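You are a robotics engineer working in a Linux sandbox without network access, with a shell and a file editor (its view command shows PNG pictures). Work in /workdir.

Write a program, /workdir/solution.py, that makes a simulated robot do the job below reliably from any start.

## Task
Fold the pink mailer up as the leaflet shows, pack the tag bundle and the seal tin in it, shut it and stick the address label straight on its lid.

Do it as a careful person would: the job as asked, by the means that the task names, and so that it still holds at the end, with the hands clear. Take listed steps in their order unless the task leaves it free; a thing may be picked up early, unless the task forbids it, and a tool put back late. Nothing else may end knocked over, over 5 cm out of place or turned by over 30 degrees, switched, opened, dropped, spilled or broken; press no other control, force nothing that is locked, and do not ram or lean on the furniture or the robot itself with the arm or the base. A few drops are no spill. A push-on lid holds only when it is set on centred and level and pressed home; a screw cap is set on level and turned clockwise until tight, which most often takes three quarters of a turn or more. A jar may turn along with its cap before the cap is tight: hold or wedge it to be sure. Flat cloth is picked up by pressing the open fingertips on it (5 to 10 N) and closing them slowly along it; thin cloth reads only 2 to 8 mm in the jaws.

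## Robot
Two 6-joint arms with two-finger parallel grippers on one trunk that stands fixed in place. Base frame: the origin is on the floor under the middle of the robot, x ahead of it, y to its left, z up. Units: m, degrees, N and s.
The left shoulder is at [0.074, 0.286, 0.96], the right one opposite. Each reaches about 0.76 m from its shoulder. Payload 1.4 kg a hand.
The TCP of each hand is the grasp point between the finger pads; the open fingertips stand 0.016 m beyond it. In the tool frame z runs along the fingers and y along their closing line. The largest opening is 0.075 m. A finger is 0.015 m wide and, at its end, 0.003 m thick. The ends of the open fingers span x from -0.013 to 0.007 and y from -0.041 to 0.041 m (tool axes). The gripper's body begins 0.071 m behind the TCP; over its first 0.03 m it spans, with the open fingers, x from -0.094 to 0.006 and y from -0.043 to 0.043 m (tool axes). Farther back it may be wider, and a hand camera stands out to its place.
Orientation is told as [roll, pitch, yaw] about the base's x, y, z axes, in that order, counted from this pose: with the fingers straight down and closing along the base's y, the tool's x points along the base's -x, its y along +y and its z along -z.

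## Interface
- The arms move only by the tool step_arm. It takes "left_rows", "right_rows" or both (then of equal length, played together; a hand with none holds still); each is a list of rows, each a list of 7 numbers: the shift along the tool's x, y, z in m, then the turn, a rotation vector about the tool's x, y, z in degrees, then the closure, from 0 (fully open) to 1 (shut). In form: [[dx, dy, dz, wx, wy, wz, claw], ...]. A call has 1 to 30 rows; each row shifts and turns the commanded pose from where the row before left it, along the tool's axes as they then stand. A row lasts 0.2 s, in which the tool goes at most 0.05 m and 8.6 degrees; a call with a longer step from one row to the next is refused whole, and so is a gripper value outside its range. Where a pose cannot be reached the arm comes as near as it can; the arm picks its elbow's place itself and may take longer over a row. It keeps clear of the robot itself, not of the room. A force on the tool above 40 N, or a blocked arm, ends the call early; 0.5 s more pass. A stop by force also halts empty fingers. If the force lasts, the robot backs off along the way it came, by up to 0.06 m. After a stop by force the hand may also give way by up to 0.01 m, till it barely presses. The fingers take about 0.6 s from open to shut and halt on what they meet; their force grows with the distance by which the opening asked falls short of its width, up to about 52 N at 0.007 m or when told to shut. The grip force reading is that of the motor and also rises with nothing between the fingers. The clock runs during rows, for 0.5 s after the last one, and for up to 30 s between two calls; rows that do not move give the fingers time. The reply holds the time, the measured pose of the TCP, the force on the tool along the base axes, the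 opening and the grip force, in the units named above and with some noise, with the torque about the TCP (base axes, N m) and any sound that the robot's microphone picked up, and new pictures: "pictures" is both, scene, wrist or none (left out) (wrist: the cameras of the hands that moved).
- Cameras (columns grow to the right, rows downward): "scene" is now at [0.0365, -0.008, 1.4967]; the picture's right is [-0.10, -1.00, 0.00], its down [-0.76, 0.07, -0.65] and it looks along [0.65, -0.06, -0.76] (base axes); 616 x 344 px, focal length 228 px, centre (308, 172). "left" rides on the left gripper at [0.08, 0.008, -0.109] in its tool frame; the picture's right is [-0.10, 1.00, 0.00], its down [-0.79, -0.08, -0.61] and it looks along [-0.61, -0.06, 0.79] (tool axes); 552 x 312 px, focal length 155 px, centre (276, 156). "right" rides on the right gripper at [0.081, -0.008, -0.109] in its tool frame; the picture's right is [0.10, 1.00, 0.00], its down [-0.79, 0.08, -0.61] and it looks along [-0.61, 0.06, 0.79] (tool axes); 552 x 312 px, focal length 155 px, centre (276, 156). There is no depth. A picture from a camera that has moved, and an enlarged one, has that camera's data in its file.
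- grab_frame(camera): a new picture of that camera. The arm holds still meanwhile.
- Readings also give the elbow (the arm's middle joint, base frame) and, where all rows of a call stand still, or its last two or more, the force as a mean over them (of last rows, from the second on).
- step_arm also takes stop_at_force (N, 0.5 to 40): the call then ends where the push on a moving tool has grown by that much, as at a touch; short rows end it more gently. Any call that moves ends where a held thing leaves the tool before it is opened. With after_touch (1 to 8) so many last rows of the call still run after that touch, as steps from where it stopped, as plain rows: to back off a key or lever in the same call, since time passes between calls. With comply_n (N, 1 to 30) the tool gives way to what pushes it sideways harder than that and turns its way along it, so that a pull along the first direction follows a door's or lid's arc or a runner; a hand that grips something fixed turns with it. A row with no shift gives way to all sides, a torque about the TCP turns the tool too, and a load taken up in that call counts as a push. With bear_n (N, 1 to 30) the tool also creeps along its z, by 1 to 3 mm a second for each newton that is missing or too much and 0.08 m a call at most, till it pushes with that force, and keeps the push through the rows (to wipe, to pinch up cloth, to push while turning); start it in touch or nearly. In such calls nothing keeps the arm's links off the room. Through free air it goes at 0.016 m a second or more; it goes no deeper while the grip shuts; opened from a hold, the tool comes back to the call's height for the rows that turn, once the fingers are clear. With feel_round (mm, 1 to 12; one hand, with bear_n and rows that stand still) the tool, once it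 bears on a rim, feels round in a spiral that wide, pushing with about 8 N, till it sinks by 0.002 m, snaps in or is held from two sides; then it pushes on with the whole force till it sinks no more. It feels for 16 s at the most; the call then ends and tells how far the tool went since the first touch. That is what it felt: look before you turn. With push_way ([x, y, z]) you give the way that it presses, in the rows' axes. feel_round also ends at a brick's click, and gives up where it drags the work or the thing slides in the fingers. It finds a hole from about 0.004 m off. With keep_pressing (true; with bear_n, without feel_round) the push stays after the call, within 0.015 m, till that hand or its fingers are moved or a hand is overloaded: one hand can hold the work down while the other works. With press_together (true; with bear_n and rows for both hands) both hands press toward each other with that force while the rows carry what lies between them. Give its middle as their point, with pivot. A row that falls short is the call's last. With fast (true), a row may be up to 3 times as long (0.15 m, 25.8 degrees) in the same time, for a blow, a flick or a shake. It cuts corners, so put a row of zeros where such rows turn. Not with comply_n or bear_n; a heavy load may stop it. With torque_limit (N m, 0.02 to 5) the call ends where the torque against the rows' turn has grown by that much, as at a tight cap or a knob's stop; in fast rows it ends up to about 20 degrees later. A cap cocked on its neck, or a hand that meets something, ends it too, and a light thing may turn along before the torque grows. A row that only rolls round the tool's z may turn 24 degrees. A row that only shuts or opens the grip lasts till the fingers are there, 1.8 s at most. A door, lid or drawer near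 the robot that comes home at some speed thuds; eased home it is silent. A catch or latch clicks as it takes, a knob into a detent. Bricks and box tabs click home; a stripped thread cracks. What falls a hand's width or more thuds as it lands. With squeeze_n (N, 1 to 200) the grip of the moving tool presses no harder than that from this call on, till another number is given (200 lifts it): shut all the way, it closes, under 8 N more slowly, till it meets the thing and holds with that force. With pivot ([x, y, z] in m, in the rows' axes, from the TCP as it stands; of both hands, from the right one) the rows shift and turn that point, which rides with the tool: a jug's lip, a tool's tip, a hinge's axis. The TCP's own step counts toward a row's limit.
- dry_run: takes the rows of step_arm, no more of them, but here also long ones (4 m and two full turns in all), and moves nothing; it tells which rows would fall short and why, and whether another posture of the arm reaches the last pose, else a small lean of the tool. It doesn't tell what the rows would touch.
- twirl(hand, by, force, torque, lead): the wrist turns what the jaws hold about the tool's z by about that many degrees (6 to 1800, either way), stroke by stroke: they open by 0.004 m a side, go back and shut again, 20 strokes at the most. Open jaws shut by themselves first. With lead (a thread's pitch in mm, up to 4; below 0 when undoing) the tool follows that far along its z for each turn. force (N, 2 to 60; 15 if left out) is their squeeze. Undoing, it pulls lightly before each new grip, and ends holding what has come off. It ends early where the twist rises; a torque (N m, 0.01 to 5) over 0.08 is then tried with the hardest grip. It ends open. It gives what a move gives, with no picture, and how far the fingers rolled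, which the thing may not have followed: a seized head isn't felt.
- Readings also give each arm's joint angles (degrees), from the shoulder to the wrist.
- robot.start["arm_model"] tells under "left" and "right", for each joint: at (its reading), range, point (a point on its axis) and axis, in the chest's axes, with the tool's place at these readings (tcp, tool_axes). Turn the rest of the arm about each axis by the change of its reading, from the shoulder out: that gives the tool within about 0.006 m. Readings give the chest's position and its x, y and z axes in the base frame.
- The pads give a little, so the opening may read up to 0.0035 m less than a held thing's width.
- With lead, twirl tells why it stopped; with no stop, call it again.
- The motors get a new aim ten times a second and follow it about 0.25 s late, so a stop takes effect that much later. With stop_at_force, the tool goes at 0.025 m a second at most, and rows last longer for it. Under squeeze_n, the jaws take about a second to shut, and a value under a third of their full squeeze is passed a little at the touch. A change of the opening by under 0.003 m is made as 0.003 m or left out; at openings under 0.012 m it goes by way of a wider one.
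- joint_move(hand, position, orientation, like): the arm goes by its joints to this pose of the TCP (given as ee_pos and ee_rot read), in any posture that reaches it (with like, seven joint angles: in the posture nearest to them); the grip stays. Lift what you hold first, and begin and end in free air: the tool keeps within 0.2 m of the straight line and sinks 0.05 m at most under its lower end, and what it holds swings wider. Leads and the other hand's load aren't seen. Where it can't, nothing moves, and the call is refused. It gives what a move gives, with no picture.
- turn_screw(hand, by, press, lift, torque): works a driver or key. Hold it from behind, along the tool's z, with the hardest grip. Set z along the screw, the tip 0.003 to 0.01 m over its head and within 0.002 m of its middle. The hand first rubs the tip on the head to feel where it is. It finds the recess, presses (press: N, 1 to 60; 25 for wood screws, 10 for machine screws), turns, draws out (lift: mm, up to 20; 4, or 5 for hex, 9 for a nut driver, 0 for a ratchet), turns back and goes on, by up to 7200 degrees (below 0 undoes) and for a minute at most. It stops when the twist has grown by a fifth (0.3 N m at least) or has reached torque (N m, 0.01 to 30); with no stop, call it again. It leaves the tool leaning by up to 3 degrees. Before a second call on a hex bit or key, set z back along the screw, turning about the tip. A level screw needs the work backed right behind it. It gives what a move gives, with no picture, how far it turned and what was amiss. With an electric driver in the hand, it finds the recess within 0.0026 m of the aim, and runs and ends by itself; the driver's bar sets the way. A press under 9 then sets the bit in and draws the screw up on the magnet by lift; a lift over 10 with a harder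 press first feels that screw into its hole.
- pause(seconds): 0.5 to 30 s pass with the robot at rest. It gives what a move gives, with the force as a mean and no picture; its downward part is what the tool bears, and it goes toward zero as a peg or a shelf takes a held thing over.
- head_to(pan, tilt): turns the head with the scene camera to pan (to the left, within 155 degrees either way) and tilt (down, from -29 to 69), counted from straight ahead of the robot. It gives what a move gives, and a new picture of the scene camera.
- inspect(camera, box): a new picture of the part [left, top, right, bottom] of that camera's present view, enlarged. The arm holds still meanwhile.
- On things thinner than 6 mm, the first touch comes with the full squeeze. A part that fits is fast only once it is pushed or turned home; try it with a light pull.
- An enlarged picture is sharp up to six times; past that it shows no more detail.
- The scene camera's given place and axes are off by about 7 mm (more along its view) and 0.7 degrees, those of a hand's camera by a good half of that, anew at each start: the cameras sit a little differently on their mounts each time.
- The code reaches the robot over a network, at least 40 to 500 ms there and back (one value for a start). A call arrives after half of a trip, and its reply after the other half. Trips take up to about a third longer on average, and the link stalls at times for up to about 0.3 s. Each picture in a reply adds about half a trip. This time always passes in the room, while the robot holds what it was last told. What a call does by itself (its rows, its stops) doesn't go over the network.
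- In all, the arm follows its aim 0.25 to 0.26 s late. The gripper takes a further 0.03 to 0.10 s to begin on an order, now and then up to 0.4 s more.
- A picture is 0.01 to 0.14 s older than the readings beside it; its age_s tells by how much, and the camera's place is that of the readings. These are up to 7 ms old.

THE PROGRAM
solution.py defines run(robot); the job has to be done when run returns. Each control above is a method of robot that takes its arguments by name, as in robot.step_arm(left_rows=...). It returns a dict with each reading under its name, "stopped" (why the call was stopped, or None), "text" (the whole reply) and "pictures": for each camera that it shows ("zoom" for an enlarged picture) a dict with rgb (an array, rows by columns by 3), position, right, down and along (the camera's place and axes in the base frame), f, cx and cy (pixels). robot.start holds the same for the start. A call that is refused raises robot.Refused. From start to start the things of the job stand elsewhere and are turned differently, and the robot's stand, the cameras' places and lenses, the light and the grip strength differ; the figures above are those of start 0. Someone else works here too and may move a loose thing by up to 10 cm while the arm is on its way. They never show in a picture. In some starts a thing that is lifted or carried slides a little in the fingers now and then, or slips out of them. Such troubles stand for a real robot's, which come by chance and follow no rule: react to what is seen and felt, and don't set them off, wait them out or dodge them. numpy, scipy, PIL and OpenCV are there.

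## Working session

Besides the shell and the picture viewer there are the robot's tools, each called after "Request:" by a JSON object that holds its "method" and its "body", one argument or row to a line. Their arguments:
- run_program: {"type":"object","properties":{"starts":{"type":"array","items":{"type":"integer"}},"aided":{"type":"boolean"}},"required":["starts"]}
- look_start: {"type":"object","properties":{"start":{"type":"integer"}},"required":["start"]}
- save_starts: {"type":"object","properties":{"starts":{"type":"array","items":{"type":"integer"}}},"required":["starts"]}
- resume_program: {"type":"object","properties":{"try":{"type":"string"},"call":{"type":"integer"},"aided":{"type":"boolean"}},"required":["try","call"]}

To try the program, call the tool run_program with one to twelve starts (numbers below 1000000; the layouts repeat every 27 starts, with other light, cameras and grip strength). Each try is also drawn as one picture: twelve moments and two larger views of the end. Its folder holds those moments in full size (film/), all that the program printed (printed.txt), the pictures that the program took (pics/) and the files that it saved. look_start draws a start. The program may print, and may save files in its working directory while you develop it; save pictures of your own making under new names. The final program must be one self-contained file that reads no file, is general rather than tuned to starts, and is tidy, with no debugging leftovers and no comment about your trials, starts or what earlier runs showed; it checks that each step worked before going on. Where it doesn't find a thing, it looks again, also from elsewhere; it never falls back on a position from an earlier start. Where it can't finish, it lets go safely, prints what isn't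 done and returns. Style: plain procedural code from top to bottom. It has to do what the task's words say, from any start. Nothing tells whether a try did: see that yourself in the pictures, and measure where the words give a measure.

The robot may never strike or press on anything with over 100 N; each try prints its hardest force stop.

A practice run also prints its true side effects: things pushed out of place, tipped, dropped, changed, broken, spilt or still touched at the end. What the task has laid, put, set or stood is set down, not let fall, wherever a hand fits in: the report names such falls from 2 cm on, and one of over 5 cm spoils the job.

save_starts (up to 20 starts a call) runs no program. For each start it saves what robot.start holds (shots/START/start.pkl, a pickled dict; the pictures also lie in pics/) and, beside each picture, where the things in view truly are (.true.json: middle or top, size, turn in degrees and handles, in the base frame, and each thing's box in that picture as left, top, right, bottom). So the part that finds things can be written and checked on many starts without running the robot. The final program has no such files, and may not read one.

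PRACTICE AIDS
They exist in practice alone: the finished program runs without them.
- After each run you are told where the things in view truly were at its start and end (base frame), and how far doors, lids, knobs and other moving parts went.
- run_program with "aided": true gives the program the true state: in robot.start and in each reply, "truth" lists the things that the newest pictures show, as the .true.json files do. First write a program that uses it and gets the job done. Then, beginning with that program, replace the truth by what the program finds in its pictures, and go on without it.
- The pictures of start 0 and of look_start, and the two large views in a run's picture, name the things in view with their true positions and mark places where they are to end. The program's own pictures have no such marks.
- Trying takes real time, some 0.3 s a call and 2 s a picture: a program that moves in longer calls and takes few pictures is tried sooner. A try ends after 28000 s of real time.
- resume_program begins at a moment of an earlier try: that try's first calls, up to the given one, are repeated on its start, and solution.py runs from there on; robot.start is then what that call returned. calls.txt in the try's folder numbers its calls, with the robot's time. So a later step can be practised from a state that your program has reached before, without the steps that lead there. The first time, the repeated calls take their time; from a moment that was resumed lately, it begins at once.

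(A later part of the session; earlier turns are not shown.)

```bash
cd /workdir; ls; ls src dev; wc -l src/*; cat src/a_base.py src/b_arm.py src/c_box.py
```

```text
dev
pics
runs
shots
solution.py
src
start0
dev:
acts.py
acts_old.py
acts_old2.py
b.py
bench.py
build.py
cal1.py
cal2.py
cal3.py
core.py
devtools.py
e1.py
e10.py
e11.py
e12.py
e13.py
e14.py
e15.py
e16.py
e17.py
e18.py
e19.py
e2.py
e20.py
e21.py
e22.py
e23.py
e24.py
e25.py
e26.py
e27.py
e28.py
e29.py
e3.py
e30.py
e31.py
e32.py
e33.py
e34.py
e35.py
e36.py
e37.py
e38.py
e39.py
e4.py
e40.py
e41.py
e42.py
e43.py
e44.py
e45.py
e46.py
e47.py
e48.py
e5.py
e6.py
e7.py
e8.py
e9.py
ears.py
ed.py
hooks.py
lab0.py
lib0.py
lid.py
mont.py
o.py
off.py
plan.py
plan_old.py
sides.py
topdown.py
v.sh
vis.py
vis0.py
x0.py

src:
a_base.py
b_arm.py
c_box.py
d_see.py
e_plan.py
f_cal.py
g_room.py
h_acts.py
i_fold.py
   37 src/a_base.py
  133 src/b_arm.py
   81 src/c_box.py
  117 src/d_see.py
   80 src/e_plan.py
   55 src/f_cal.py
  106 src/g_room.py
  163 src/h_acts.py
  258 src/i_fold.py
 1030 total
"""Fold the pink mailer, pack it, shut it and label it.

The mailer is modelled as hinged panels. After every step the model is fitted
to a picture of the head camera, and the step is repeated if it did not work.

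Lengths are in m and angles in degrees. Places on the mailer are in mm, in the
axes of the flat blank: x to its right, y from the front wall to the lid.
A stance is (fingertip, tool axes, closure) and may add the force to push with.
"""
import re
import cv2
import numpy as np
from scipy.ndimage import distance_transform_edt,map_coordinates
from scipy.optimize import least_squares
from scipy.spatial.distance import cdist
from scipy.spatial.transform import Rotation
X,Y,Z=np.eye(3)
DESK=0.750
# All that is known of the robot, the mailer and the room.
S={}
#= Geometry
def turn(axis,degrees):
    angle=np.radians(degrees); x,y,z=axis; cross=np.array([[0,-z,y],[z,0,-x],[-y,x,0.]])
    return np.eye(3)+np.sin(angle)*cross+(1-np.cos(angle))*cross@cross
def rotation(vector): return Rotation.from_rotvec(np.radians(vector)).as_matrix()
def rotation_vector(R): return Rotation.from_matrix(R).as_rotvec(degrees=True)
def heading(R): return np.degrees(np.arctan2(R[1,0],R[0,0]))
def wrapped(angle,period=360): return (angle+period/2)%period-period/2
def unit(vector): return np.asarray(vector,float)/np.linalg.norm(vector)
def ramp(value,low,high): return np.clip((value-low)/(high-low),0,1)
def between(a,b,share):
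    """The pose that lies this share of the way from pose a to pose b."""
    return a[0]+share*(b[0]-a[0]),a[1]@rotation(share*rotation_vector(a[1].T@b[1]))
def sample(image,uv): return map_coordinates(image,[uv[...,1],uv[...,0]],order=1,cval=0.)
def thick(points,radius=0.):
    """Points as balls: rows of x, y, z and radius."""
    return np.concatenate([points,np.broadcast_to(radius,points.shape[:-1])[...,None]],-1)
#= The arms
HANDS=('left','right')
OTHER={'left':'right','right':'left'}
SIDE={'left':1,'right':-1}
DOWN=np.diag([-1.,1,-1])
AHEAD=np.array([[0.,0,1],[0,1,0],[-1,0,0]])
TIP=np.array([0,0,0.016])
WRIST_TO_TCP=np.array([0.0441,0,0.1663])
LOW=np.array([-140,-85,-86,-87,-87,-117.])
HIGH=np.array([140,115,83,87,87,117.])
# How far friction keeps each joint behind its aim, and its stiffness in N m a degree.
FRICTION=np.array([0.22,0.6,0.42,0.28,0.42,0.42])
STIFFNESS=np.radians([80,80,80,10,10,10.])
# An arm's flaws: six joint offsets, three sags, the first joint's play, the camera's mount.
USUAL_FLAWS=np.r_[np.zeros(6),0.15,0.4,0,-0.2,np.zeros(6)]
FLAW_SPREAD=np.r_[0.8,1.5,1.5,2,2,2.5,0.15,0.3,0.4,0.06,[0.003]*3,[0.35]*3]
def shoulder(hand): return np.array([0.06,0.3*SIDE[hand],0.96])
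def links(hand,q):
    """Elbow, wrist, the wrist's last joint and the tool axes at these joint angles."""
    upper,fore,pitch=np.radians(np.cumsum(q[1:4])); swing=turn(Z,q[0])
    elbow=np.array([0.02+0.264*np.sin(upper),0,0.264*np.cos(upper)])
    wrist=elbow+[0.245*np.cos(fore)+0.06*np.sin(fore),0,0.06*np.cos(fore)-0.245*np.sin(fore)]
    centre=wrist+[0.074*np.cos(pitch),0,-0.074*np.sin(pitch)]
    R=swing@turn(Y,np.degrees(pitch))@turn(Z,q[4])@turn(X,q[5])@AHEAD
    return *(shoulder(hand)+swing@point for point in (elbow,wrist,centre)),R
def tip_pose(hand,q):
    *_,centre,R=links(hand,q)
    return centre+R@(WRIST_TO_TCP+TIP),R
def solve(hand,tip,R):
    """Joint angles for one or many poses, and how far the elbow is stretched (1 is straight)."""
    d=tip-R@(WRIST_TO_TCP+TIP)-shoulder(hand); swing=np.arctan2(d[...,1],d[...,0]); c,s=np.cos(swing)[...,None],np.sin(swing)[...,None]
    out,across=c*R[...,0,:]+s*R[...,1,:],c*R[...,1,:]-s*R[...,0,:]
    pitch=(np.arctan2(-R[...,2,2],out[...,2])+1.6)%(2*np.pi)-1.6; yaw=np.arcsin(np.clip(across[...,2],-1,1)); roll=np.arctan2(across[...,0],across[...,1])
    far=np.hypot(d[...,0],d[...,1])-0.02-0.074*np.cos(pitch); high=d[...,2]+0.074*np.sin(pitch); fore=np.hypot(0.245,0.06)
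    stretch=(far**2+high**2-0.264**2-fore**2)/(2*0.264*fore); bend=np.arccos(np.clip(stretch,-1,1))
    upper=np.arctan2(far,high)-np.arctan2(fore*np.sin(bend),0.264+fore*np.cos(bend)); elbow=bend-np.arctan2(0.245,0.06)
    return np.degrees(np.stack([swing,upper,elbow,pitch-upper-elbow,yaw,roll],-1)),stretch
def joints(hand,tip,R): return solve(hand,tip,R)[0]
def reachable(hand,tip,R):
    """Degrees left to the nearest limit of the arm; negative where it cannot reach."""
    q,stretch=solve(hand,tip,R)
    return np.minimum(np.minimum(q-LOW,HIGH-q).min(-1),(0.96-stretch)*100)
def jacobian(hand,q):
    """The fingertip's shift for each radian of each joint."""
    return np.array([tip_pose(hand,q+step)[0]-tip_pose(hand,q)[0] for step in 0.01*np.eye(6)]).T/np.radians(0.01)
def true_joints(hand,q,flaws,sense):
    """Where the joints truly are when they read q, after moving in this sense."""
    elbow,wrist,centre,R=links(hand,q); swing=turn(Z,q[0]); body=centre+0.065*R[:,2]
    at_wrist=9.81*(0.8*centre+0.7*body-1.5*wrist)@swing[:,0]; at_elbow=at_wrist+9.81*2*(wrist-elbow)@swing[:,0]
    at_yaw=-6.9*(body-centre)@np.cross(Z,swing@turn(Y,q[1:4].sum())@Z)
    return q+flaws[:6]+[flaws[9]*sense[0],0,*flaws[6:9]*[at_elbow,at_wrist,at_yaw],0]
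def reading(hand):
    R=Rotation.from_euler('xyz',S['reply'][hand+'_ee_rot'],degrees=True).as_matrix()@DOWN
    return S['reply'][hand+'_ee_pos']+R@TIP,R
def where(hand):
    arm=S[hand]
    return tip_pose(hand,true_joints(hand,joints(hand,*reading(hand)),arm['flaws'],arm['sense']))
def wanted(hand,tip,R):
    """The joint readings at which the fingertip truly has this pose."""
    arm=S[hand]; q=target=joints(hand,tip,R)
    for _ in range(2): q=q+target-true_joints(hand,q,arm['flaws'],arm['sense'])
    return q
def take_stock(hand):
    """Plan on from where the hand is."""
    S[hand].update(told=reading(hand),q=joints(hand,*reading(hand)),goal=where(hand),push=np.zeros(3))
def begin(robot):
    S.update(robot=robot,reply=robot.start,heard='',locked=set(),packed=[],room=NOTHING)
    for hand in HANDS:
        S[hand]=dict(claw=0.,sense=np.zeros(6),bias=np.zeros(6),flaws=USUAL_FLAWS,grip=None,lens=(camera(robot.start['pictures'][hand]),*reading(hand))); take_stock(hand)
def aim(hand,q,claw):
    """The command that brings the soft joints to q, against friction and the wanted push."""
    arm=S[hand]
    if arm['push'].any():
        J=jacobian(hand,q); give=arm['push']@J/STIFFNESS; q=q+give*min(1,0.045/np.linalg.norm(J@np.radians(give)))
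    arm.update(sense=np.clip(arm['sense']+(q-arm['q'])/0.25,-1,1),q=q,claw=claw)
    return *tip_pose(hand,np.clip(q+arm['bias']+FRICTION*arm['sense'],LOW-0.8,HIGH+0.8)),claw
def row(a,b,claw):
    shift=(b[0]-b[1]@TIP-a[0]+a[1]@TIP)@a[1]
    return [*map(float,shift),*map(float,rotation_vector(a[1].T@b[1])),float(claw)]
def row_count(a,b):
    whole=row(a,b,0)
    return 1+int(max(np.linalg.norm(whole[:3])/0.046,np.linalg.norm(whole[3:6])/8.5))
def play(aims,hold=0,**options):
    """Send the hands' aims in calls of up to 30 rows, and rest on the last for hold rows."""
    total=max(map(len,aims.values()))+hold; done=0
    while done<total:
        rows={hand:[] for hand in aims}; owners=[]
        for k in range(done,total):
            goals={hand:line[min(k,len(line)-1)] for hand,line in aims.items()}; count=max(row_count(S[hand]['told'],goal) for hand,goal in goals.items())
            if owners and len(owners)+count>30: break
            for hand,goal in goals.items():
                poses=[between(S[hand]['told'],goal,share) for share in np.linspace(0,1,count+1)]
                rows[hand]+=[row(a,b,goal[2]) for a,b in zip(poses,poses[1:])]; S[hand]['told']=goal[:2]
            owners+=[k]*count
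        reply=S['reply']=S['robot'].step_arm(**{hand+'_rows':rows[hand] for hand in rows},**options); done=owners[-1]+1
        S['heard']+=' '.join(re.findall('heard: .*',reply['text']))
        if 'left the tool' in str(reply['stopped']):
            # Card that slides off a finger ends the call and resets both hands' aims.
            for hand in HANDS: aims.setdefault(hand,[(*S[hand]['told'],S[hand]['claw'])]); S[hand]['told']=reading(hand)
            at=re.search(r'row (\d+)',reply['stopped']); done=min(owners[min(int(at[1]),len(owners))-1] if at else done,total-1)
        elif reply['stopped'] or 'out of reach' in reply['text']:
            log('STOP',[line for line in reply['text'].split('\n') if 'reach' in line])
            for hand in HANDS: take_stock(hand)
            raise RuntimeError('the arms were stopped: %s'%(reply['stopped'] or 'out of reach'))
def move(ways,step=0.025,swing=6,hold=0,by_joints=False,**options):
    """Take each hand through a stance or a list of them; None keeps a part as it is."""
    ways={hand:way if isinstance(way,list) else [way] for hand,way in ways.items()}; aims={hand:[] for hand in ways}
    for k in range(max(map(len,ways.values()))):
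        legs={}
        for hand,way in ways.items():
            arm=S[hand]; stance=way[min(k,len(way)-1)]; tip,R,claw=(old if new is None else new for old,new in zip((*arm['goal'],arm['claw']),stance))
            legs[hand]=(arm['goal'],(tip,R),claw,stance[3] if len(stance)>3 else np.zeros(3))
            log_if(reachable(hand,tip,R)<0 or headroom(hand,tip,R,claw)<0.002,'!! reach',hand,tip,reachable(hand,tip,R),headroom(hand,tip,R,claw))
        count=int(np.ceil(max(max(np.linalg.norm(b[0]-a[0])/step,np.linalg.norm(rotation_vector(a[1].T@b[1]))/swing,1) for a,b,*_ in legs.values())))
        for hand,(a,b,claw,push) in legs.items():
            arm=S[hand]; first,last,old_push=arm['q'],wanted(hand,*b),arm['push']; parts=max(count,int(np.abs(last-first).max()/swing)*by_joints)
            for share in np.arange(1,parts+1)/parts:
                arm['push']=old_push+share*(push-old_push)
                aims[hand].append(aim(hand,first+share*(last-first) if by_joints else wanted(hand,*between(a,b,share)),claw))
            arm['goal']=b
    play(aims,hold,**options)
def settle(hand,tries=1):
    """In free air, take out what the joints still fall short."""
    arm=S[hand]
    for _ in range(tries):
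        if np.linalg.norm(where(hand)[0]-arm['goal'][0])<0.001: break
        q=wanted(hand,*arm['goal']); error=q-joints(hand,*reading(hand)); clear=np.abs(error)>0.12
        arm['bias']=np.clip(arm['bias']+np.where(clear&(error*arm['sense']<0),0.6,1)*error,-3,3); arm['q']=q-2*error*clear
        play({hand:[aim(hand,q,arm['claw'])]})
def lag(hand): return S[hand]['goal'][0]-where(hand)[0]
def opening(hand): return S['reply'][hand+'_finger_gap']
def closure(width): return float(np.clip(1-width/0.075,0,1))
def wait(seconds): S['reply']=S['robot'].pause(seconds=seconds)
#= The mailer
CARD=0.0015
def mirrored(half): return half+[(-x,y) for x,y in half[::-1]]
def panel(parent,hinge,axis,outline):
    return dict(parent=parent,hinge=np.array([*hinge,0])/1000,axis=np.array([*axis,0.]),outline=np.c_[outline,np.zeros(len(outline))]/1000)
def blank():
    """The mailer's panels, each with the panel and the crease that it hangs on."""
    front=[(83.5,-56),(83.5,-113.3),(11.2,-113.3),(8.6,-107.2),(4.2,-103.9)]
    tuck=[(73.3,223.4),(73.3,255),(71.6,263),(66.8,270.6),(60,275.5),(51.5,277.3)]
    ear=np.array([(83.5,58.5),(135.3,58.5),(135.3,96.3),(110.5,110.7),(83.5,112.2)])
    outer=np.array([(85.8,-56.8),(143.8,-56.8),(143.8,56.8),(85.8,56.8)])
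    rim=np.array([(143.8,-54),(148.6,-53.5),(148.6,53.5),(143.8,54)])
    inner=np.array([(148.6,-53.5),(205.3,-50.7),(205.3,50.7),(148.6,53.5)])
    wing=np.array([(78,115),(93,121.3),(102.5,128.5),(113,140.5),(127.4,163),(127.4,202),(78,219.8)])
    panels={'base':panel(None,(0,0),(1,0),mirrored([(85.8,-56),(85.8,56)]))}
    panels['front']=panel('base',(0,-56),(-1,0),mirrored(front))
    panels['back']=panel('base',(0,56),(1,0),mirrored([(83.5,56),(83.5,113.8)]))
    panels['lid']=panel('back',(0,113.8),(1,0),mirrored([(78,113.8),(78,223.4)]))
    panels['tuck']=panel('lid',(0,223.4),(1,0),mirrored(tuck))
    for side,s in (('right',1),('left',-1)):
        panels[side+' front ear']=panel('front',(s*83.5,0),(0,-s),ear*[s,-1])
        panels[side+' back ear']=panel('back',(s*83.5,0),(0,-s),ear*[s,1])
        panels[side+' wall']=panel('base',(s*85.8,0),(0,-s),outer*[s,1])
        panels[side+' rim']=panel(side+' wall',(s*143.8,0),(0,-s),rim*[s,1])
        panels[side+' lining']=panel(side+' rim',(s*148.6,0),(0,-s),inner*[s,1])
        panels[side+' wing']=panel('lid',(s*78,0),(0,-s),wing*[s,1])
    return panels
PANELS=blank()
NAMES=list(PANELS)
CREASES=NAMES[1:]
def layout():
    """Which panel lies at each square millimetre of the flat blank, or -1."""
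    index=np.full((600,600),-1,'i2')
    for k,P in enumerate(PANELS.values()): cv2.fillPoly(index,[np.round(P['outline'][:,:2]*1000+300).astype('i4')],k)
    return index
LAYOUT=layout()
def panel_at(points):
    cell=np.clip(points[...,:2]*1000+300.5,0,599).astype(int)
    return LAYOUT[cell[...,1],cell[...,0]]
def borders(step):
    """Points along all panels' borders: panel, place, outward direction, panel beyond."""
    rows=[]
    for k,P in enumerate(PANELS.values()):
        corners=P['outline']; following=np.roll(corners,-1,0); sense=np.sign(np.cross(corners,following)[:,2].sum())
        for a,b in zip(corners,following):
            count=round(np.linalg.norm(b-a)/step); outward=sense*np.cross(unit(b-a),Z)
            rows+=[(k,*(a+(b-a)*(j+0.5)/count),*outward) for j in range(count)]
    rows=np.array(rows); owner,points,outward=rows[:,0].astype(int),rows[:,1:4],rows[:,4:]; beyond=panel_at(points+0.0012*outward)
    return owner,points,outward,np.where(beyond==owner,-1,beyond)
OWNER,BORDER,OUTWARD,BEYOND=borders(0.006)
def panel_points(k):
    grid=np.array([(x,y,0) for x in np.arange(-0.2,0.21,0.016) for y in np.arange(-0.104,0.28,0.016)])
    return np.r_[PANELS[NAMES[k]]['outline'],BORDER[OWNER==k][::2],grid[panel_at(grid)==k]]
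POINTS={name:panel_points(k) for k,name in enumerate(NAMES)}
def lying_at(x,y,yaw): return dict(p=np.array([x,y,DESK+CARD/2]),R=turn(Z,yaw))
def frames(box):
    """Each panel's rotation and shift from the flat blank to where it is in this state."""
    placed={'base':(box['R'],box['p'])}
    for name in CREASES:
        P=PANELS[name]; R,p=placed[P['parent']]; fold=turn(P['axis'],box[name])
        placed[name]=(R@fold,p+R@(P['hinge']-fold@P['hinge']))
    return placed
def spot(box,name,x,y,z=0):
    R,p=frames(box)[name]
    return R@np.array([x,y,z])/1000+p
def card(box,names=NAMES):
    placed=frames(box)
    return thick(np.concatenate([np.zeros((0,3))]+[POINTS[n]@placed[n][0].T+placed[n][1] for n in names]),CARD/2)
def branch(name):
    """A panel and all that hang on it."""
    return [name]+[m for n in CREASES if PANELS[n]['parent']==name for m in branch(n)]
def all_but(*names): return [n for n in NAMES if n not in names]
def raised(points): return points[points[:,2]>DESK+0.004]
def tipped(box,tilt,about=0.056,**angles):
    """The mailer with its front lifted by tilt, about the line y = about of its base."""
    R=box['R']@turn(X,-tilt)
    return dict(box,R=R,p=box['p']+(box['R']-R)@[0,about,0],**angles)
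def tilt_of(box): return -np.degrees(np.arcsin(box['R'][2,1]))
def level(box):
    flat=tipped(box,-tilt_of(box))
    return dict(flat,**lying_at(*flat['p'][:2],heading(box['R'])))
```

```bash
cd /workdir; cat src/d_see.py src/e_plan.py
```

```text
#= Fitting the mailer to a picture
def camera(picture):
    axes=Rotation.from_matrix(np.array([picture['right'],picture['down'],picture['along']]).T).as_matrix()
    return dict(p=np.array(picture['position'],float),R=axes,f=picture['f'],centre=np.array([picture['cx'],picture['cy']])-0.5,rgb=picture['rgb'])
def shifted(cam,change,about):
    """The camera moved by change[:3] and turned by change[3:] about a point."""
    R=rotation(change[3:6])
    return dict(cam,R=R@cam['R'],p=about+R@(cam['p']-about)+change[:3])
def project(cam,points):
    local=(points-cam['p'])@cam['R']
    return cam['centre']+cam['f']*local[...,:2]/np.maximum(local[...,2:],1e-3)
def blur(image,sigma): return cv2.GaussianBlur(image,(0,0),sigma)
def tints(rgb):
    """Red and blue against green, and the brightness."""
    r,g,b=cv2.split(blur(rgb.astype('f4'),0.7))
    return (r-g)/(r+g+20),(b-g)/(b+g+20),(r+g+b)/3
def lines(image,floor):
    """Edges as doubled-angle vectors, so that both flanks of a thin line add up."""
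    dy,dx=np.gradient(image)
    return np.dstack([dx*dx-dy*dy,2*dx*dy])/(dx*dx+dy*dy+floor**2)[...,None]
def prepared(cam):
    """The camera with its picture sorted into pink card, wood, edges and what the robot hides."""
    red,blue,light=tints(cam['rgb']); magenta=np.clip(red+blue,-0.12,0.16)
    pink=ramp(magenta,0.02,0.08)*ramp(red,0.01,0.05)*ramp(light,15,30)
    wood=ramp(red-blue,0.14,0.24)*ramp(-magenta,-0.02,0.02)*ramp(light,35,55)
    near=cv2.dilate(blur(pink,1),np.ones((7,7)))[...,None]; edges=(lines(np.log(light+15),0.045)+lines(pink,0.15))*near
    robot=cv2.morphologyEx((cam.get('robot',0)*(pink+wood<0.4)).astype('u1'),cv2.MORPH_OPEN,np.ones((3,3)))
    return dict(cam,pink=pink,wood=wood,magenta=magenta,edges=blur(edges,0.8),wide_edges=blur(edges,2)*1.5,worth=(pink-0.25-0.75*wood)*(1-robot),hidden=cv2.dilate(robot,np.ones((7,7))))
def silhouette(placed,cam,shrink=1):
    mask=np.zeros(np.array(cam['rgb'].shape[:2])//shrink,'u1')
    for name,(R,p) in placed.items():
        corners=PANELS[name]['outline']@R.T+p
        if ((corners-cam['p'])@cam['R'][:,2]).min()>0.01: cv2.fillPoly(mask,[np.round(((project(cam,corners)+0.5)/shrink-0.5)*16).astype('i4')],1,shift=4)
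    return mask
def border_points(box,cam):
    """The panels' rotations and shifts, and their borders on the faces toward the camera."""
    R,p=map(np.array,zip(*frames(box).values())); facing=R[:,:,2]*np.sign(np.sum(R[:,:,2]*(cam['p']-p),1))[:,None]
    return R,p,np.einsum('nij,nj->ni',R[OWNER],BORDER)+(p+facing*CARD/2)[OWNER]
def visible_borders(box,cam):
    """The border points that show as edges: indices, pixels, outward normals, length in pixels."""
    R,p,points=border_points(box,cam); eye=np.einsum('kji,kj->ki',R,cam['p']-p)[:,None]; rays=(points-cam['p'])@R
    share=-eye[...,2]/(rays[...,2]+1e-9); hidden=((share>0)&(share<0.9985)&(panel_at(eye+share[...,None]*rays)==np.arange(len(R))[:,None])).any(0)
    uv=project(cam,points); outward=np.einsum('nij,nj->ni',R[OWNER],OUTWARD)
    along=project(cam,points+0.001*np.cross(R[OWNER,:,2],outward))-uv; length=np.linalg.norm(along,axis=1)+1e-9
    normal=along[:,::-1]*[1,-1]/length[:,None]; normal*=np.sign(np.sum(normal*(project(cam,points+0.001*outward)-uv),1))[:,None]
    smooth=(BEYOND>=0)&(np.sum(R[OWNER,:,2]*R[BEYOND,:,2],1)>0.9); height,width=cam['pink'].shape
    inside=(uv>4).all(1)&(uv<[width-5,height-5]).all(1)&((points-cam['p'])@cam['R'][:,2]>0.03)
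    i=np.flatnonzero(inside&~hidden&~smooth); i=i[cam['hidden'][tuple(uv[i,::-1].astype(int).T)]==0]
    return i,uv[i],normal[i],length[i]*np.where(BEYOND[i]<0,6,3)
def edge_strength(edges,uv,normal):
    pixel=np.round(uv).astype(int); found=edges[np.clip(pixel[...,1],0,len(edges)-1),np.clip(pixel[...,0],0,edges.shape[1]-1)]
    return found[...,0]*(normal[...,0]**2-normal[...,1]**2)+found[...,1]*2*normal[...,0]*normal[...,1]
def likeness(box,cam):
    """How well a state of the mailer explains the picture's pink area and edges."""
    _,uv,normal,length=visible_borders(box,cam); cell=tuple((uv[:,::-1]/2).astype(int).T)
    # Borders that fall on one another share the edge that they lie on.
    crowd=np.zeros(np.array(cam['pink'].shape)//2,'f4'); np.add.at(crowd,cell,length); length=length/np.maximum(1,blur(crowd,1.6)[cell]*2)
    return length@(np.minimum(edge_strength(cam['wide_edges'],uv,normal),0.7)-0.22)+0.12*cv2.sumElems(silhouette(frames(box),cam)*cam['worth'])[0]
def matches(box,cam,reach,inner):
    """For each visible border point, the nearest edge of the picture across it."""
    i,uv,normal,_=visible_borders(box,cam); mask=silhouette(frames(box),cam).astype('f4'); steps=np.arange(-reach-4,reach+4.1,0.5)
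    outline=(sample(mask,uv+2.5*normal)<0.1)&(sample(mask,uv+5*normal)<0.1)&(sample(mask,uv-2.5*normal)>0.9)
    path=uv[:,None]+steps[:,None]*normal[:,None]; magenta,pink,wood=(sample(cam[k],path) for k in ('magenta','pink','wood'))
    drop=(magenta[:,6:-10]-magenta[:,10:-6])/0.15*pink[:,2:-14]*(1-pink[:,14:-2])*(0.5*inner+wood[:,14:-2])
    strength=np.where(outline[:,None],drop,0.6*inner*edge_strength(cam['edges'],path[:,8:-8],normal[:,None]))
    steps=steps[8:-8]; peak=np.argmax(strength*(1-0.4*(steps/reach)**2),1); weight=np.maximum(strength,0)**2*(np.abs(steps-steps[peak,None])<1.6)
    offset=weight@steps/(weight.sum(1)+1e-9); good=strength.max(1)>0.25
    return dict(i=i[good],uv=(uv+offset[:,None]*normal)[good],normal=normal[good],weight=np.where(outline,1,0.4)[good],tried=int((outline|inner).sum()))
def fit(make,x,spread,reaches,inner=False):
    """Refine the numbers x, from which make() builds a mailer and a camera, on the edges."""
    x=np.array(x,float); spread=np.array(spread,float); first=x.copy(); identity=np.eye(len(x))
    def errors(x,found):
        box,cam=make(x)
        return np.sum((project(cam,border_points(box,cam)[2][found['i']])-found['uv'])*found['normal'],1)
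    for reach in reaches:
        found=matches(*make(x),reach,inner); error=errors(x,found); change=np.zeros(len(x))
        slopes=np.array([(errors(x+0.01*step,found)-error)/0.01 for step in np.diag(spread)]).T
        for scale in np.maximum(reach/np.array([2,4,8]),[1.2,1,0.8]):
            weight=found['weight']/(1+((error+slopes@change)/scale)**2)**2/max(scale,1.5)**2; certainty=slopes.T@(slopes*weight[:,None])+identity
            change=-np.linalg.solve(certainty,slopes.T@(weight*error)+(x-first)/spread)
        x=x+change*spread
    agreeing=int(np.sum(np.abs(error+slopes@change)<1.5))
    return x,dict(agreeing=agreeing,share=agreeing/max(found['tried'],1),doubt=np.sqrt(np.diag(np.linalg.inv(certainty)))*spread)
def slid(box,x,y,yaw): return dict(box,p=box['p']+[x,y,0],R=turn(Z,yaw)@box['R'])
def best_places(box,cam,reach,yaws):
    """For each turn of the mailer, the shift within reach at which its silhouette fits best."""
    worth=cv2.resize(cam['worth'],None,fx=0.25,fy=0.25,interpolation=cv2.INTER_AREA); middle=box['p']+0.03*Z
    per_metre=(project(cam,middle+0.01*np.array([X,Y]))-project(cam,middle))/0.01/4; pad=int(reach*np.abs(per_metre).max())+1
    padded=np.pad(worth,pad); shifts=np.dstack(np.meshgrid(*[np.arange(-pad,pad+1)]*2))@np.linalg.inv(per_metre); far=np.linalg.norm(shifts,axis=2)>reach; found=[]
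    for yaw in yaws:
        mask=silhouette(frames(slid(box,0,0,yaw)),cam,4).astype('f4'); score=cv2.matchTemplate(padded,mask,cv2.TM_CCORR)-1e6*far
        found.append((score.max(),slid(box,*shifts.reshape(-1,2)[score.argmax()],yaw)))
    return [state for _,state in sorted(found,key=lambda f:-f[0])]
def scanned(box,cam,name,angles,merit,onward=None):
    """The best angle for one crease; the onward crease may bend back to make up for it."""
    states=[dict(box,**{name:angle}) for angle in [box[name],*angles]]
    if onward: states+=[dict(box,**{name:box[name]+step,onward:box[onward]-share*step}) for step in (-30,-24,-18,-12,-6,6,12,18) for share in (0.7,1,1.3)]
    return max(states,key=merit)
def refined(box,cam,spreads,reaches):
    def make(x): return dict(tipped(slid(box,*x[:3]),x[3]),**dict(zip(CREASES,x[4:]))),cam
    x,quality=fit(make,[0,0,0,0]+[box[n] for n in CREASES],spreads,reaches,True)
    return make(x)[0],quality
def estimate(guesses,cam,moved,tilt=0.01):
    """The state of the mailer in a picture. The creases that were moved may have any angle."""
    guess=guesses[0]; free=sorted((n for n in CREASES if n not in S['locked'] and (n in moved or guess[n] or not n.endswith(('rim','lining')))),key=lambda n:n not in moved)
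    spreads=[0.02,0.02,5,tilt]+[6 if n in moved else 3 if n in free else 0.01 for n in CREASES]; onward={'back':'lid','lid':'tuck'}; results=[]
    def merit(box): return likeness(box,cam)-sum((0.1 if n in moved else 0.3 if guess[n] else 0.6)*abs(box[n]-guess[n])+max(0,-box[n]-3) for n in free)
    def improved(box,names,step):
        for name in names:
            angles=np.arange(-12,126,step) if name in moved else box[name]+step*np.array([-4,-3,-2,-1,1,2,3,4])
            box=scanned(box,cam,name,angles,merit,onward.get(name) if box[name]>10 else None)
        box=max([box]+best_places(box,cam,0.02,(-6,-3,0,3,6))[:2],key=merit)
        return refined(box,cam,spreads,(8,5,3))
    rough=[improved(box,[n for n in free if n in moved or guess[n]>12],6) for box in guesses+best_places(guess,cam,0.04,range(-18,19,3))[:1]]
    box,quality=max(rough,key=lambda option:merit(option[0]))
    for step in (6,3): box,quality=improved(box,free,step)
    return dict(box,**{n:0 for n in free if abs(box[n])<7}),quality
#= Keeping clear
# The hand in tool axes from the fingertip: a wedge of fingers, a block, and balls behind it.
FINGER=np.array([(x,3+0.3*d,-d) for d in (0,15,35,60,85) for x in (6,0.5-0.49*d,-5-0.98*d)])/1000
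BODY=np.array([(x,y,-d) for x in (6,-27,-60,-94) for y in (-43,0,43) for d in (87,117)])/1000
BALLS=np.array([(-44,0,-130),(-44,0,-160),(85,0,-133),(50,0,-150),(15,0,-155),(-44,0,-182)])/1000
RADII=np.array([33,36,25,16,18]+[40]*8)/1000
WEDGE=np.array([(1,0,0,6),(-1,0,0.98,5),(0,1,0.3,3),(0,-1,0.3,3),(0,0,1,0),(0,0,-1,87)])/[1,1,1,1000]
CORNERS=np.array([(x,y,0) for x in (-5,6) for y in (-3,3)])/1000
NOTHING=np.zeros((0,4))
def carried(points,tip,R): return tip[...,None,:]+points@np.swapaxes(R,-1,-2)
def arm_balls(hand,tip,R):
    q=np.radians(joints(hand,tip,R)); upper,_,pitch=np.moveaxis(np.cumsum(q[...,1:4],-1),-1,0)[...,None]
    out=np.stack([np.cos(q[...,0]),np.sin(q[...,0]),0*q[...,0]],-1); near=carried(BALLS,tip,R); centre=near[...,-1,:]
    elbow=shoulder(hand)+out*(0.02+0.264*np.sin(upper))+Z*0.264*np.cos(upper); wrist=centre-0.074*(out*np.cos(pitch)-Z*np.sin(pitch))
    motor=centre+0.045*(out*np.sin(pitch)+Z*np.cos(pitch))
    return thick(np.concatenate([near,motor[...,None,:],np.linspace(wrist,elbow,6,axis=-2)],-2),RADII)
def shape(hand,tip,R,claw):
    finger=FINGER+[0,0.0375*(1-claw),0]
    return np.concatenate([thick(carried(np.r_[finger,finger*[1,-1,1],BODY],tip,R)),arm_balls(hand,tip,R)],-2)
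def gap(hand,tip,R,claw,things,fingers=True):
    """The distance from the hand and forearm, in one or many poses, to the nearest thing."""
    x,y,z=np.moveaxis((things[:,:3]-tip[...,None,:])@R*1000,-1,0); y=np.abs(y); beside=y-37.5*(1-claw)
    near=np.max([x-6,-94-x,y-43,z+87,-117-z],0)
    if fingers: near=np.minimum(near,np.max([x-6,(0.98*z-5-x)/1.4,-beside,(beside-3+0.3*z)/1.04,z,-z-87],0))
    balls=arm_balls(hand,tip,R); apart=cdist(balls[...,:3].reshape(-1,3),things[:,:3]).reshape(*balls.shape[:-1],-1)
    return (np.minimum(near/1000,(apart-RADII[:,None]).min(-2))-things[:,3]).min(-1,initial=1)
def headroom(hand,tip,R,claw):
    """The distance to the robot's own mounting plate, and of all but the fingertips to the desk."""
    balls=shape(hand,tip,R,claw); x,_,z,radius=np.moveaxis(balls,-1,0); at_tip=np.linalg.norm(balls[...,:3]-tip[...,None,:],axis=-1)<0.065
    ahead,above=x-0.164,np.abs(z-0.825)-0.05; plate=np.hypot(np.maximum(ahead,0),np.maximum(above,0))+np.minimum(np.maximum(ahead,above),0)-radius
    return np.minimum((z-radius+at_tip).min(-1)-DESK+0.012*(tip[...,2]<DESK),plate.min(-1))
def thinned(things): return things[np.unique(np.round(things/0.012),axis=0,return_index=True)[1]]
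def sweep(hand,stances): return np.concatenate([shape(hand,*s[:3]) for s in stances])+[0,0,0,0.008]
def around(hand):
    """The other hand and the things on the desk."""
    other=OTHER[hand]
    return np.r_[sweep(other,[(*S[other]['goal'],S[other]['claw'])]),S['room']]
def shortfall(value,wish): return np.maximum(0,1-value/wish)**2*10
def trouble(hand,tip,R,claw,things,wish=0.02):
    """What a stance costs: nothing if it is well within reach and clear of all."""
    return shortfall(reachable(hand,tip,R),12)+3*shortfall(headroom(hand,tip,R,claw),0.02)+shortfall(gap(hand,tip,R,claw,things),wish)
def worst(hand,stances,things,wish=0.02):
    tips,axes,claws=map(np.array,zip(*[s[:3] for s in stances]))
    return max(trouble(hand,tips[claws==c],axes[claws==c],c,things,wish).max() for c in set(claws))
def cheapest(options): return min(options,key=lambda option:option[0],default=(np.inf,None))
def affordable(option,what,limit=25):
    log(what,'cost %.1f'%option[0])
    if option[0]>limit: raise RuntimeError('found no room to '+what)
    return option[1]
def leanings(tilts,rolls):
    """Tool axes that lean from straight down by these angles, to all sides and rolled all round."""
    sides=[(tilt,side) for tilt in tilts for side in np.linspace(0,360,max(1,round(tilt*0.45)),endpoint=False)]
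    return np.array([rotation(tilt*turn(Z,side)[:,0])@turn(Z,roll)@DOWN for tilt,side in sides for roll in np.arange(rolls)*360/rolls])
STANCES=leanings((0,13,26,39,52,65,75),18)
def route(hand,tip,R,claw,margin):
    """Stances that lead by the joints, clear of the mailer and all else, to this one."""
    things=np.r_[card(S['box']),around(hand)]; first,last=joints(hand,*S[hand]['goal']),joints(hand,tip,R); chance=np.random.default_rng(0)
    def room(q):
        pose=tip_pose(hand,q)
        return min(gap(hand,*pose,claw,things),headroom(hand,*pose,claw),pose[0][2]-DESK)
    def free(a,b,least):
        steps=np.linspace(a,b,int(np.abs((b-a)*[1,1,1,0.5,0.4,0.25]).max()/2.5)+3)[1:-1]
        return all(room(q)>least for q in chance.permutation(steps))
    least=min(margin,room(first),room(last))
    if free(first,last,least-0.004): return [(tip,R,claw)]
    for k in range(500):
        scatter=0.6+k/200; shares=([0.5],[0.1,0.9])[k%2]
        stops=[np.clip(first+share*(last-first)+scatter*chance.normal([0,-8,-8,10,0,0],[12,10,12,15,12,10]),LOW+3,HIGH-3) for share in shares]; way=[first,*stops,last]
        if all(room(q)>least and reachable(hand,*tip_pose(hand,q))>2 for q in stops) and all(free(a,b,least-0.004-k*2e-5) for a,b in zip(way,way[1:])):
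            return [(*tip_pose(hand,q),claw) for q in stops]+[(tip,R,claw)]
    raise RuntimeError('found no free way for the %s hand'%hand)
def go(hand,way,**options): move({hand:way},**options)
def travel(hand,stance,margin=0.025): go(hand,route(hand,*stance[:3],margin),by_joints=True)
def drawn_back(stance,distance): return stance[0]-distance*stance[1][:,2],*stance[1:3]
def back_off(hand,distance=0.045):
    stance=(*S[hand]['goal'],None); go(hand,[stance,drawn_back(stance,distance)])
def parked(hand): return np.array([0.27,0.48*SIDE[hand],1.0]),turn(Z,25*SIDE[hand])@turn(Y,-10)@DOWN,1
def park(*hands):
    for hand in hands or HANDS:
        if np.linalg.norm(S[hand]['goal'][0]-parked(hand)[0])>0.001: travel(hand,parked(hand))
```

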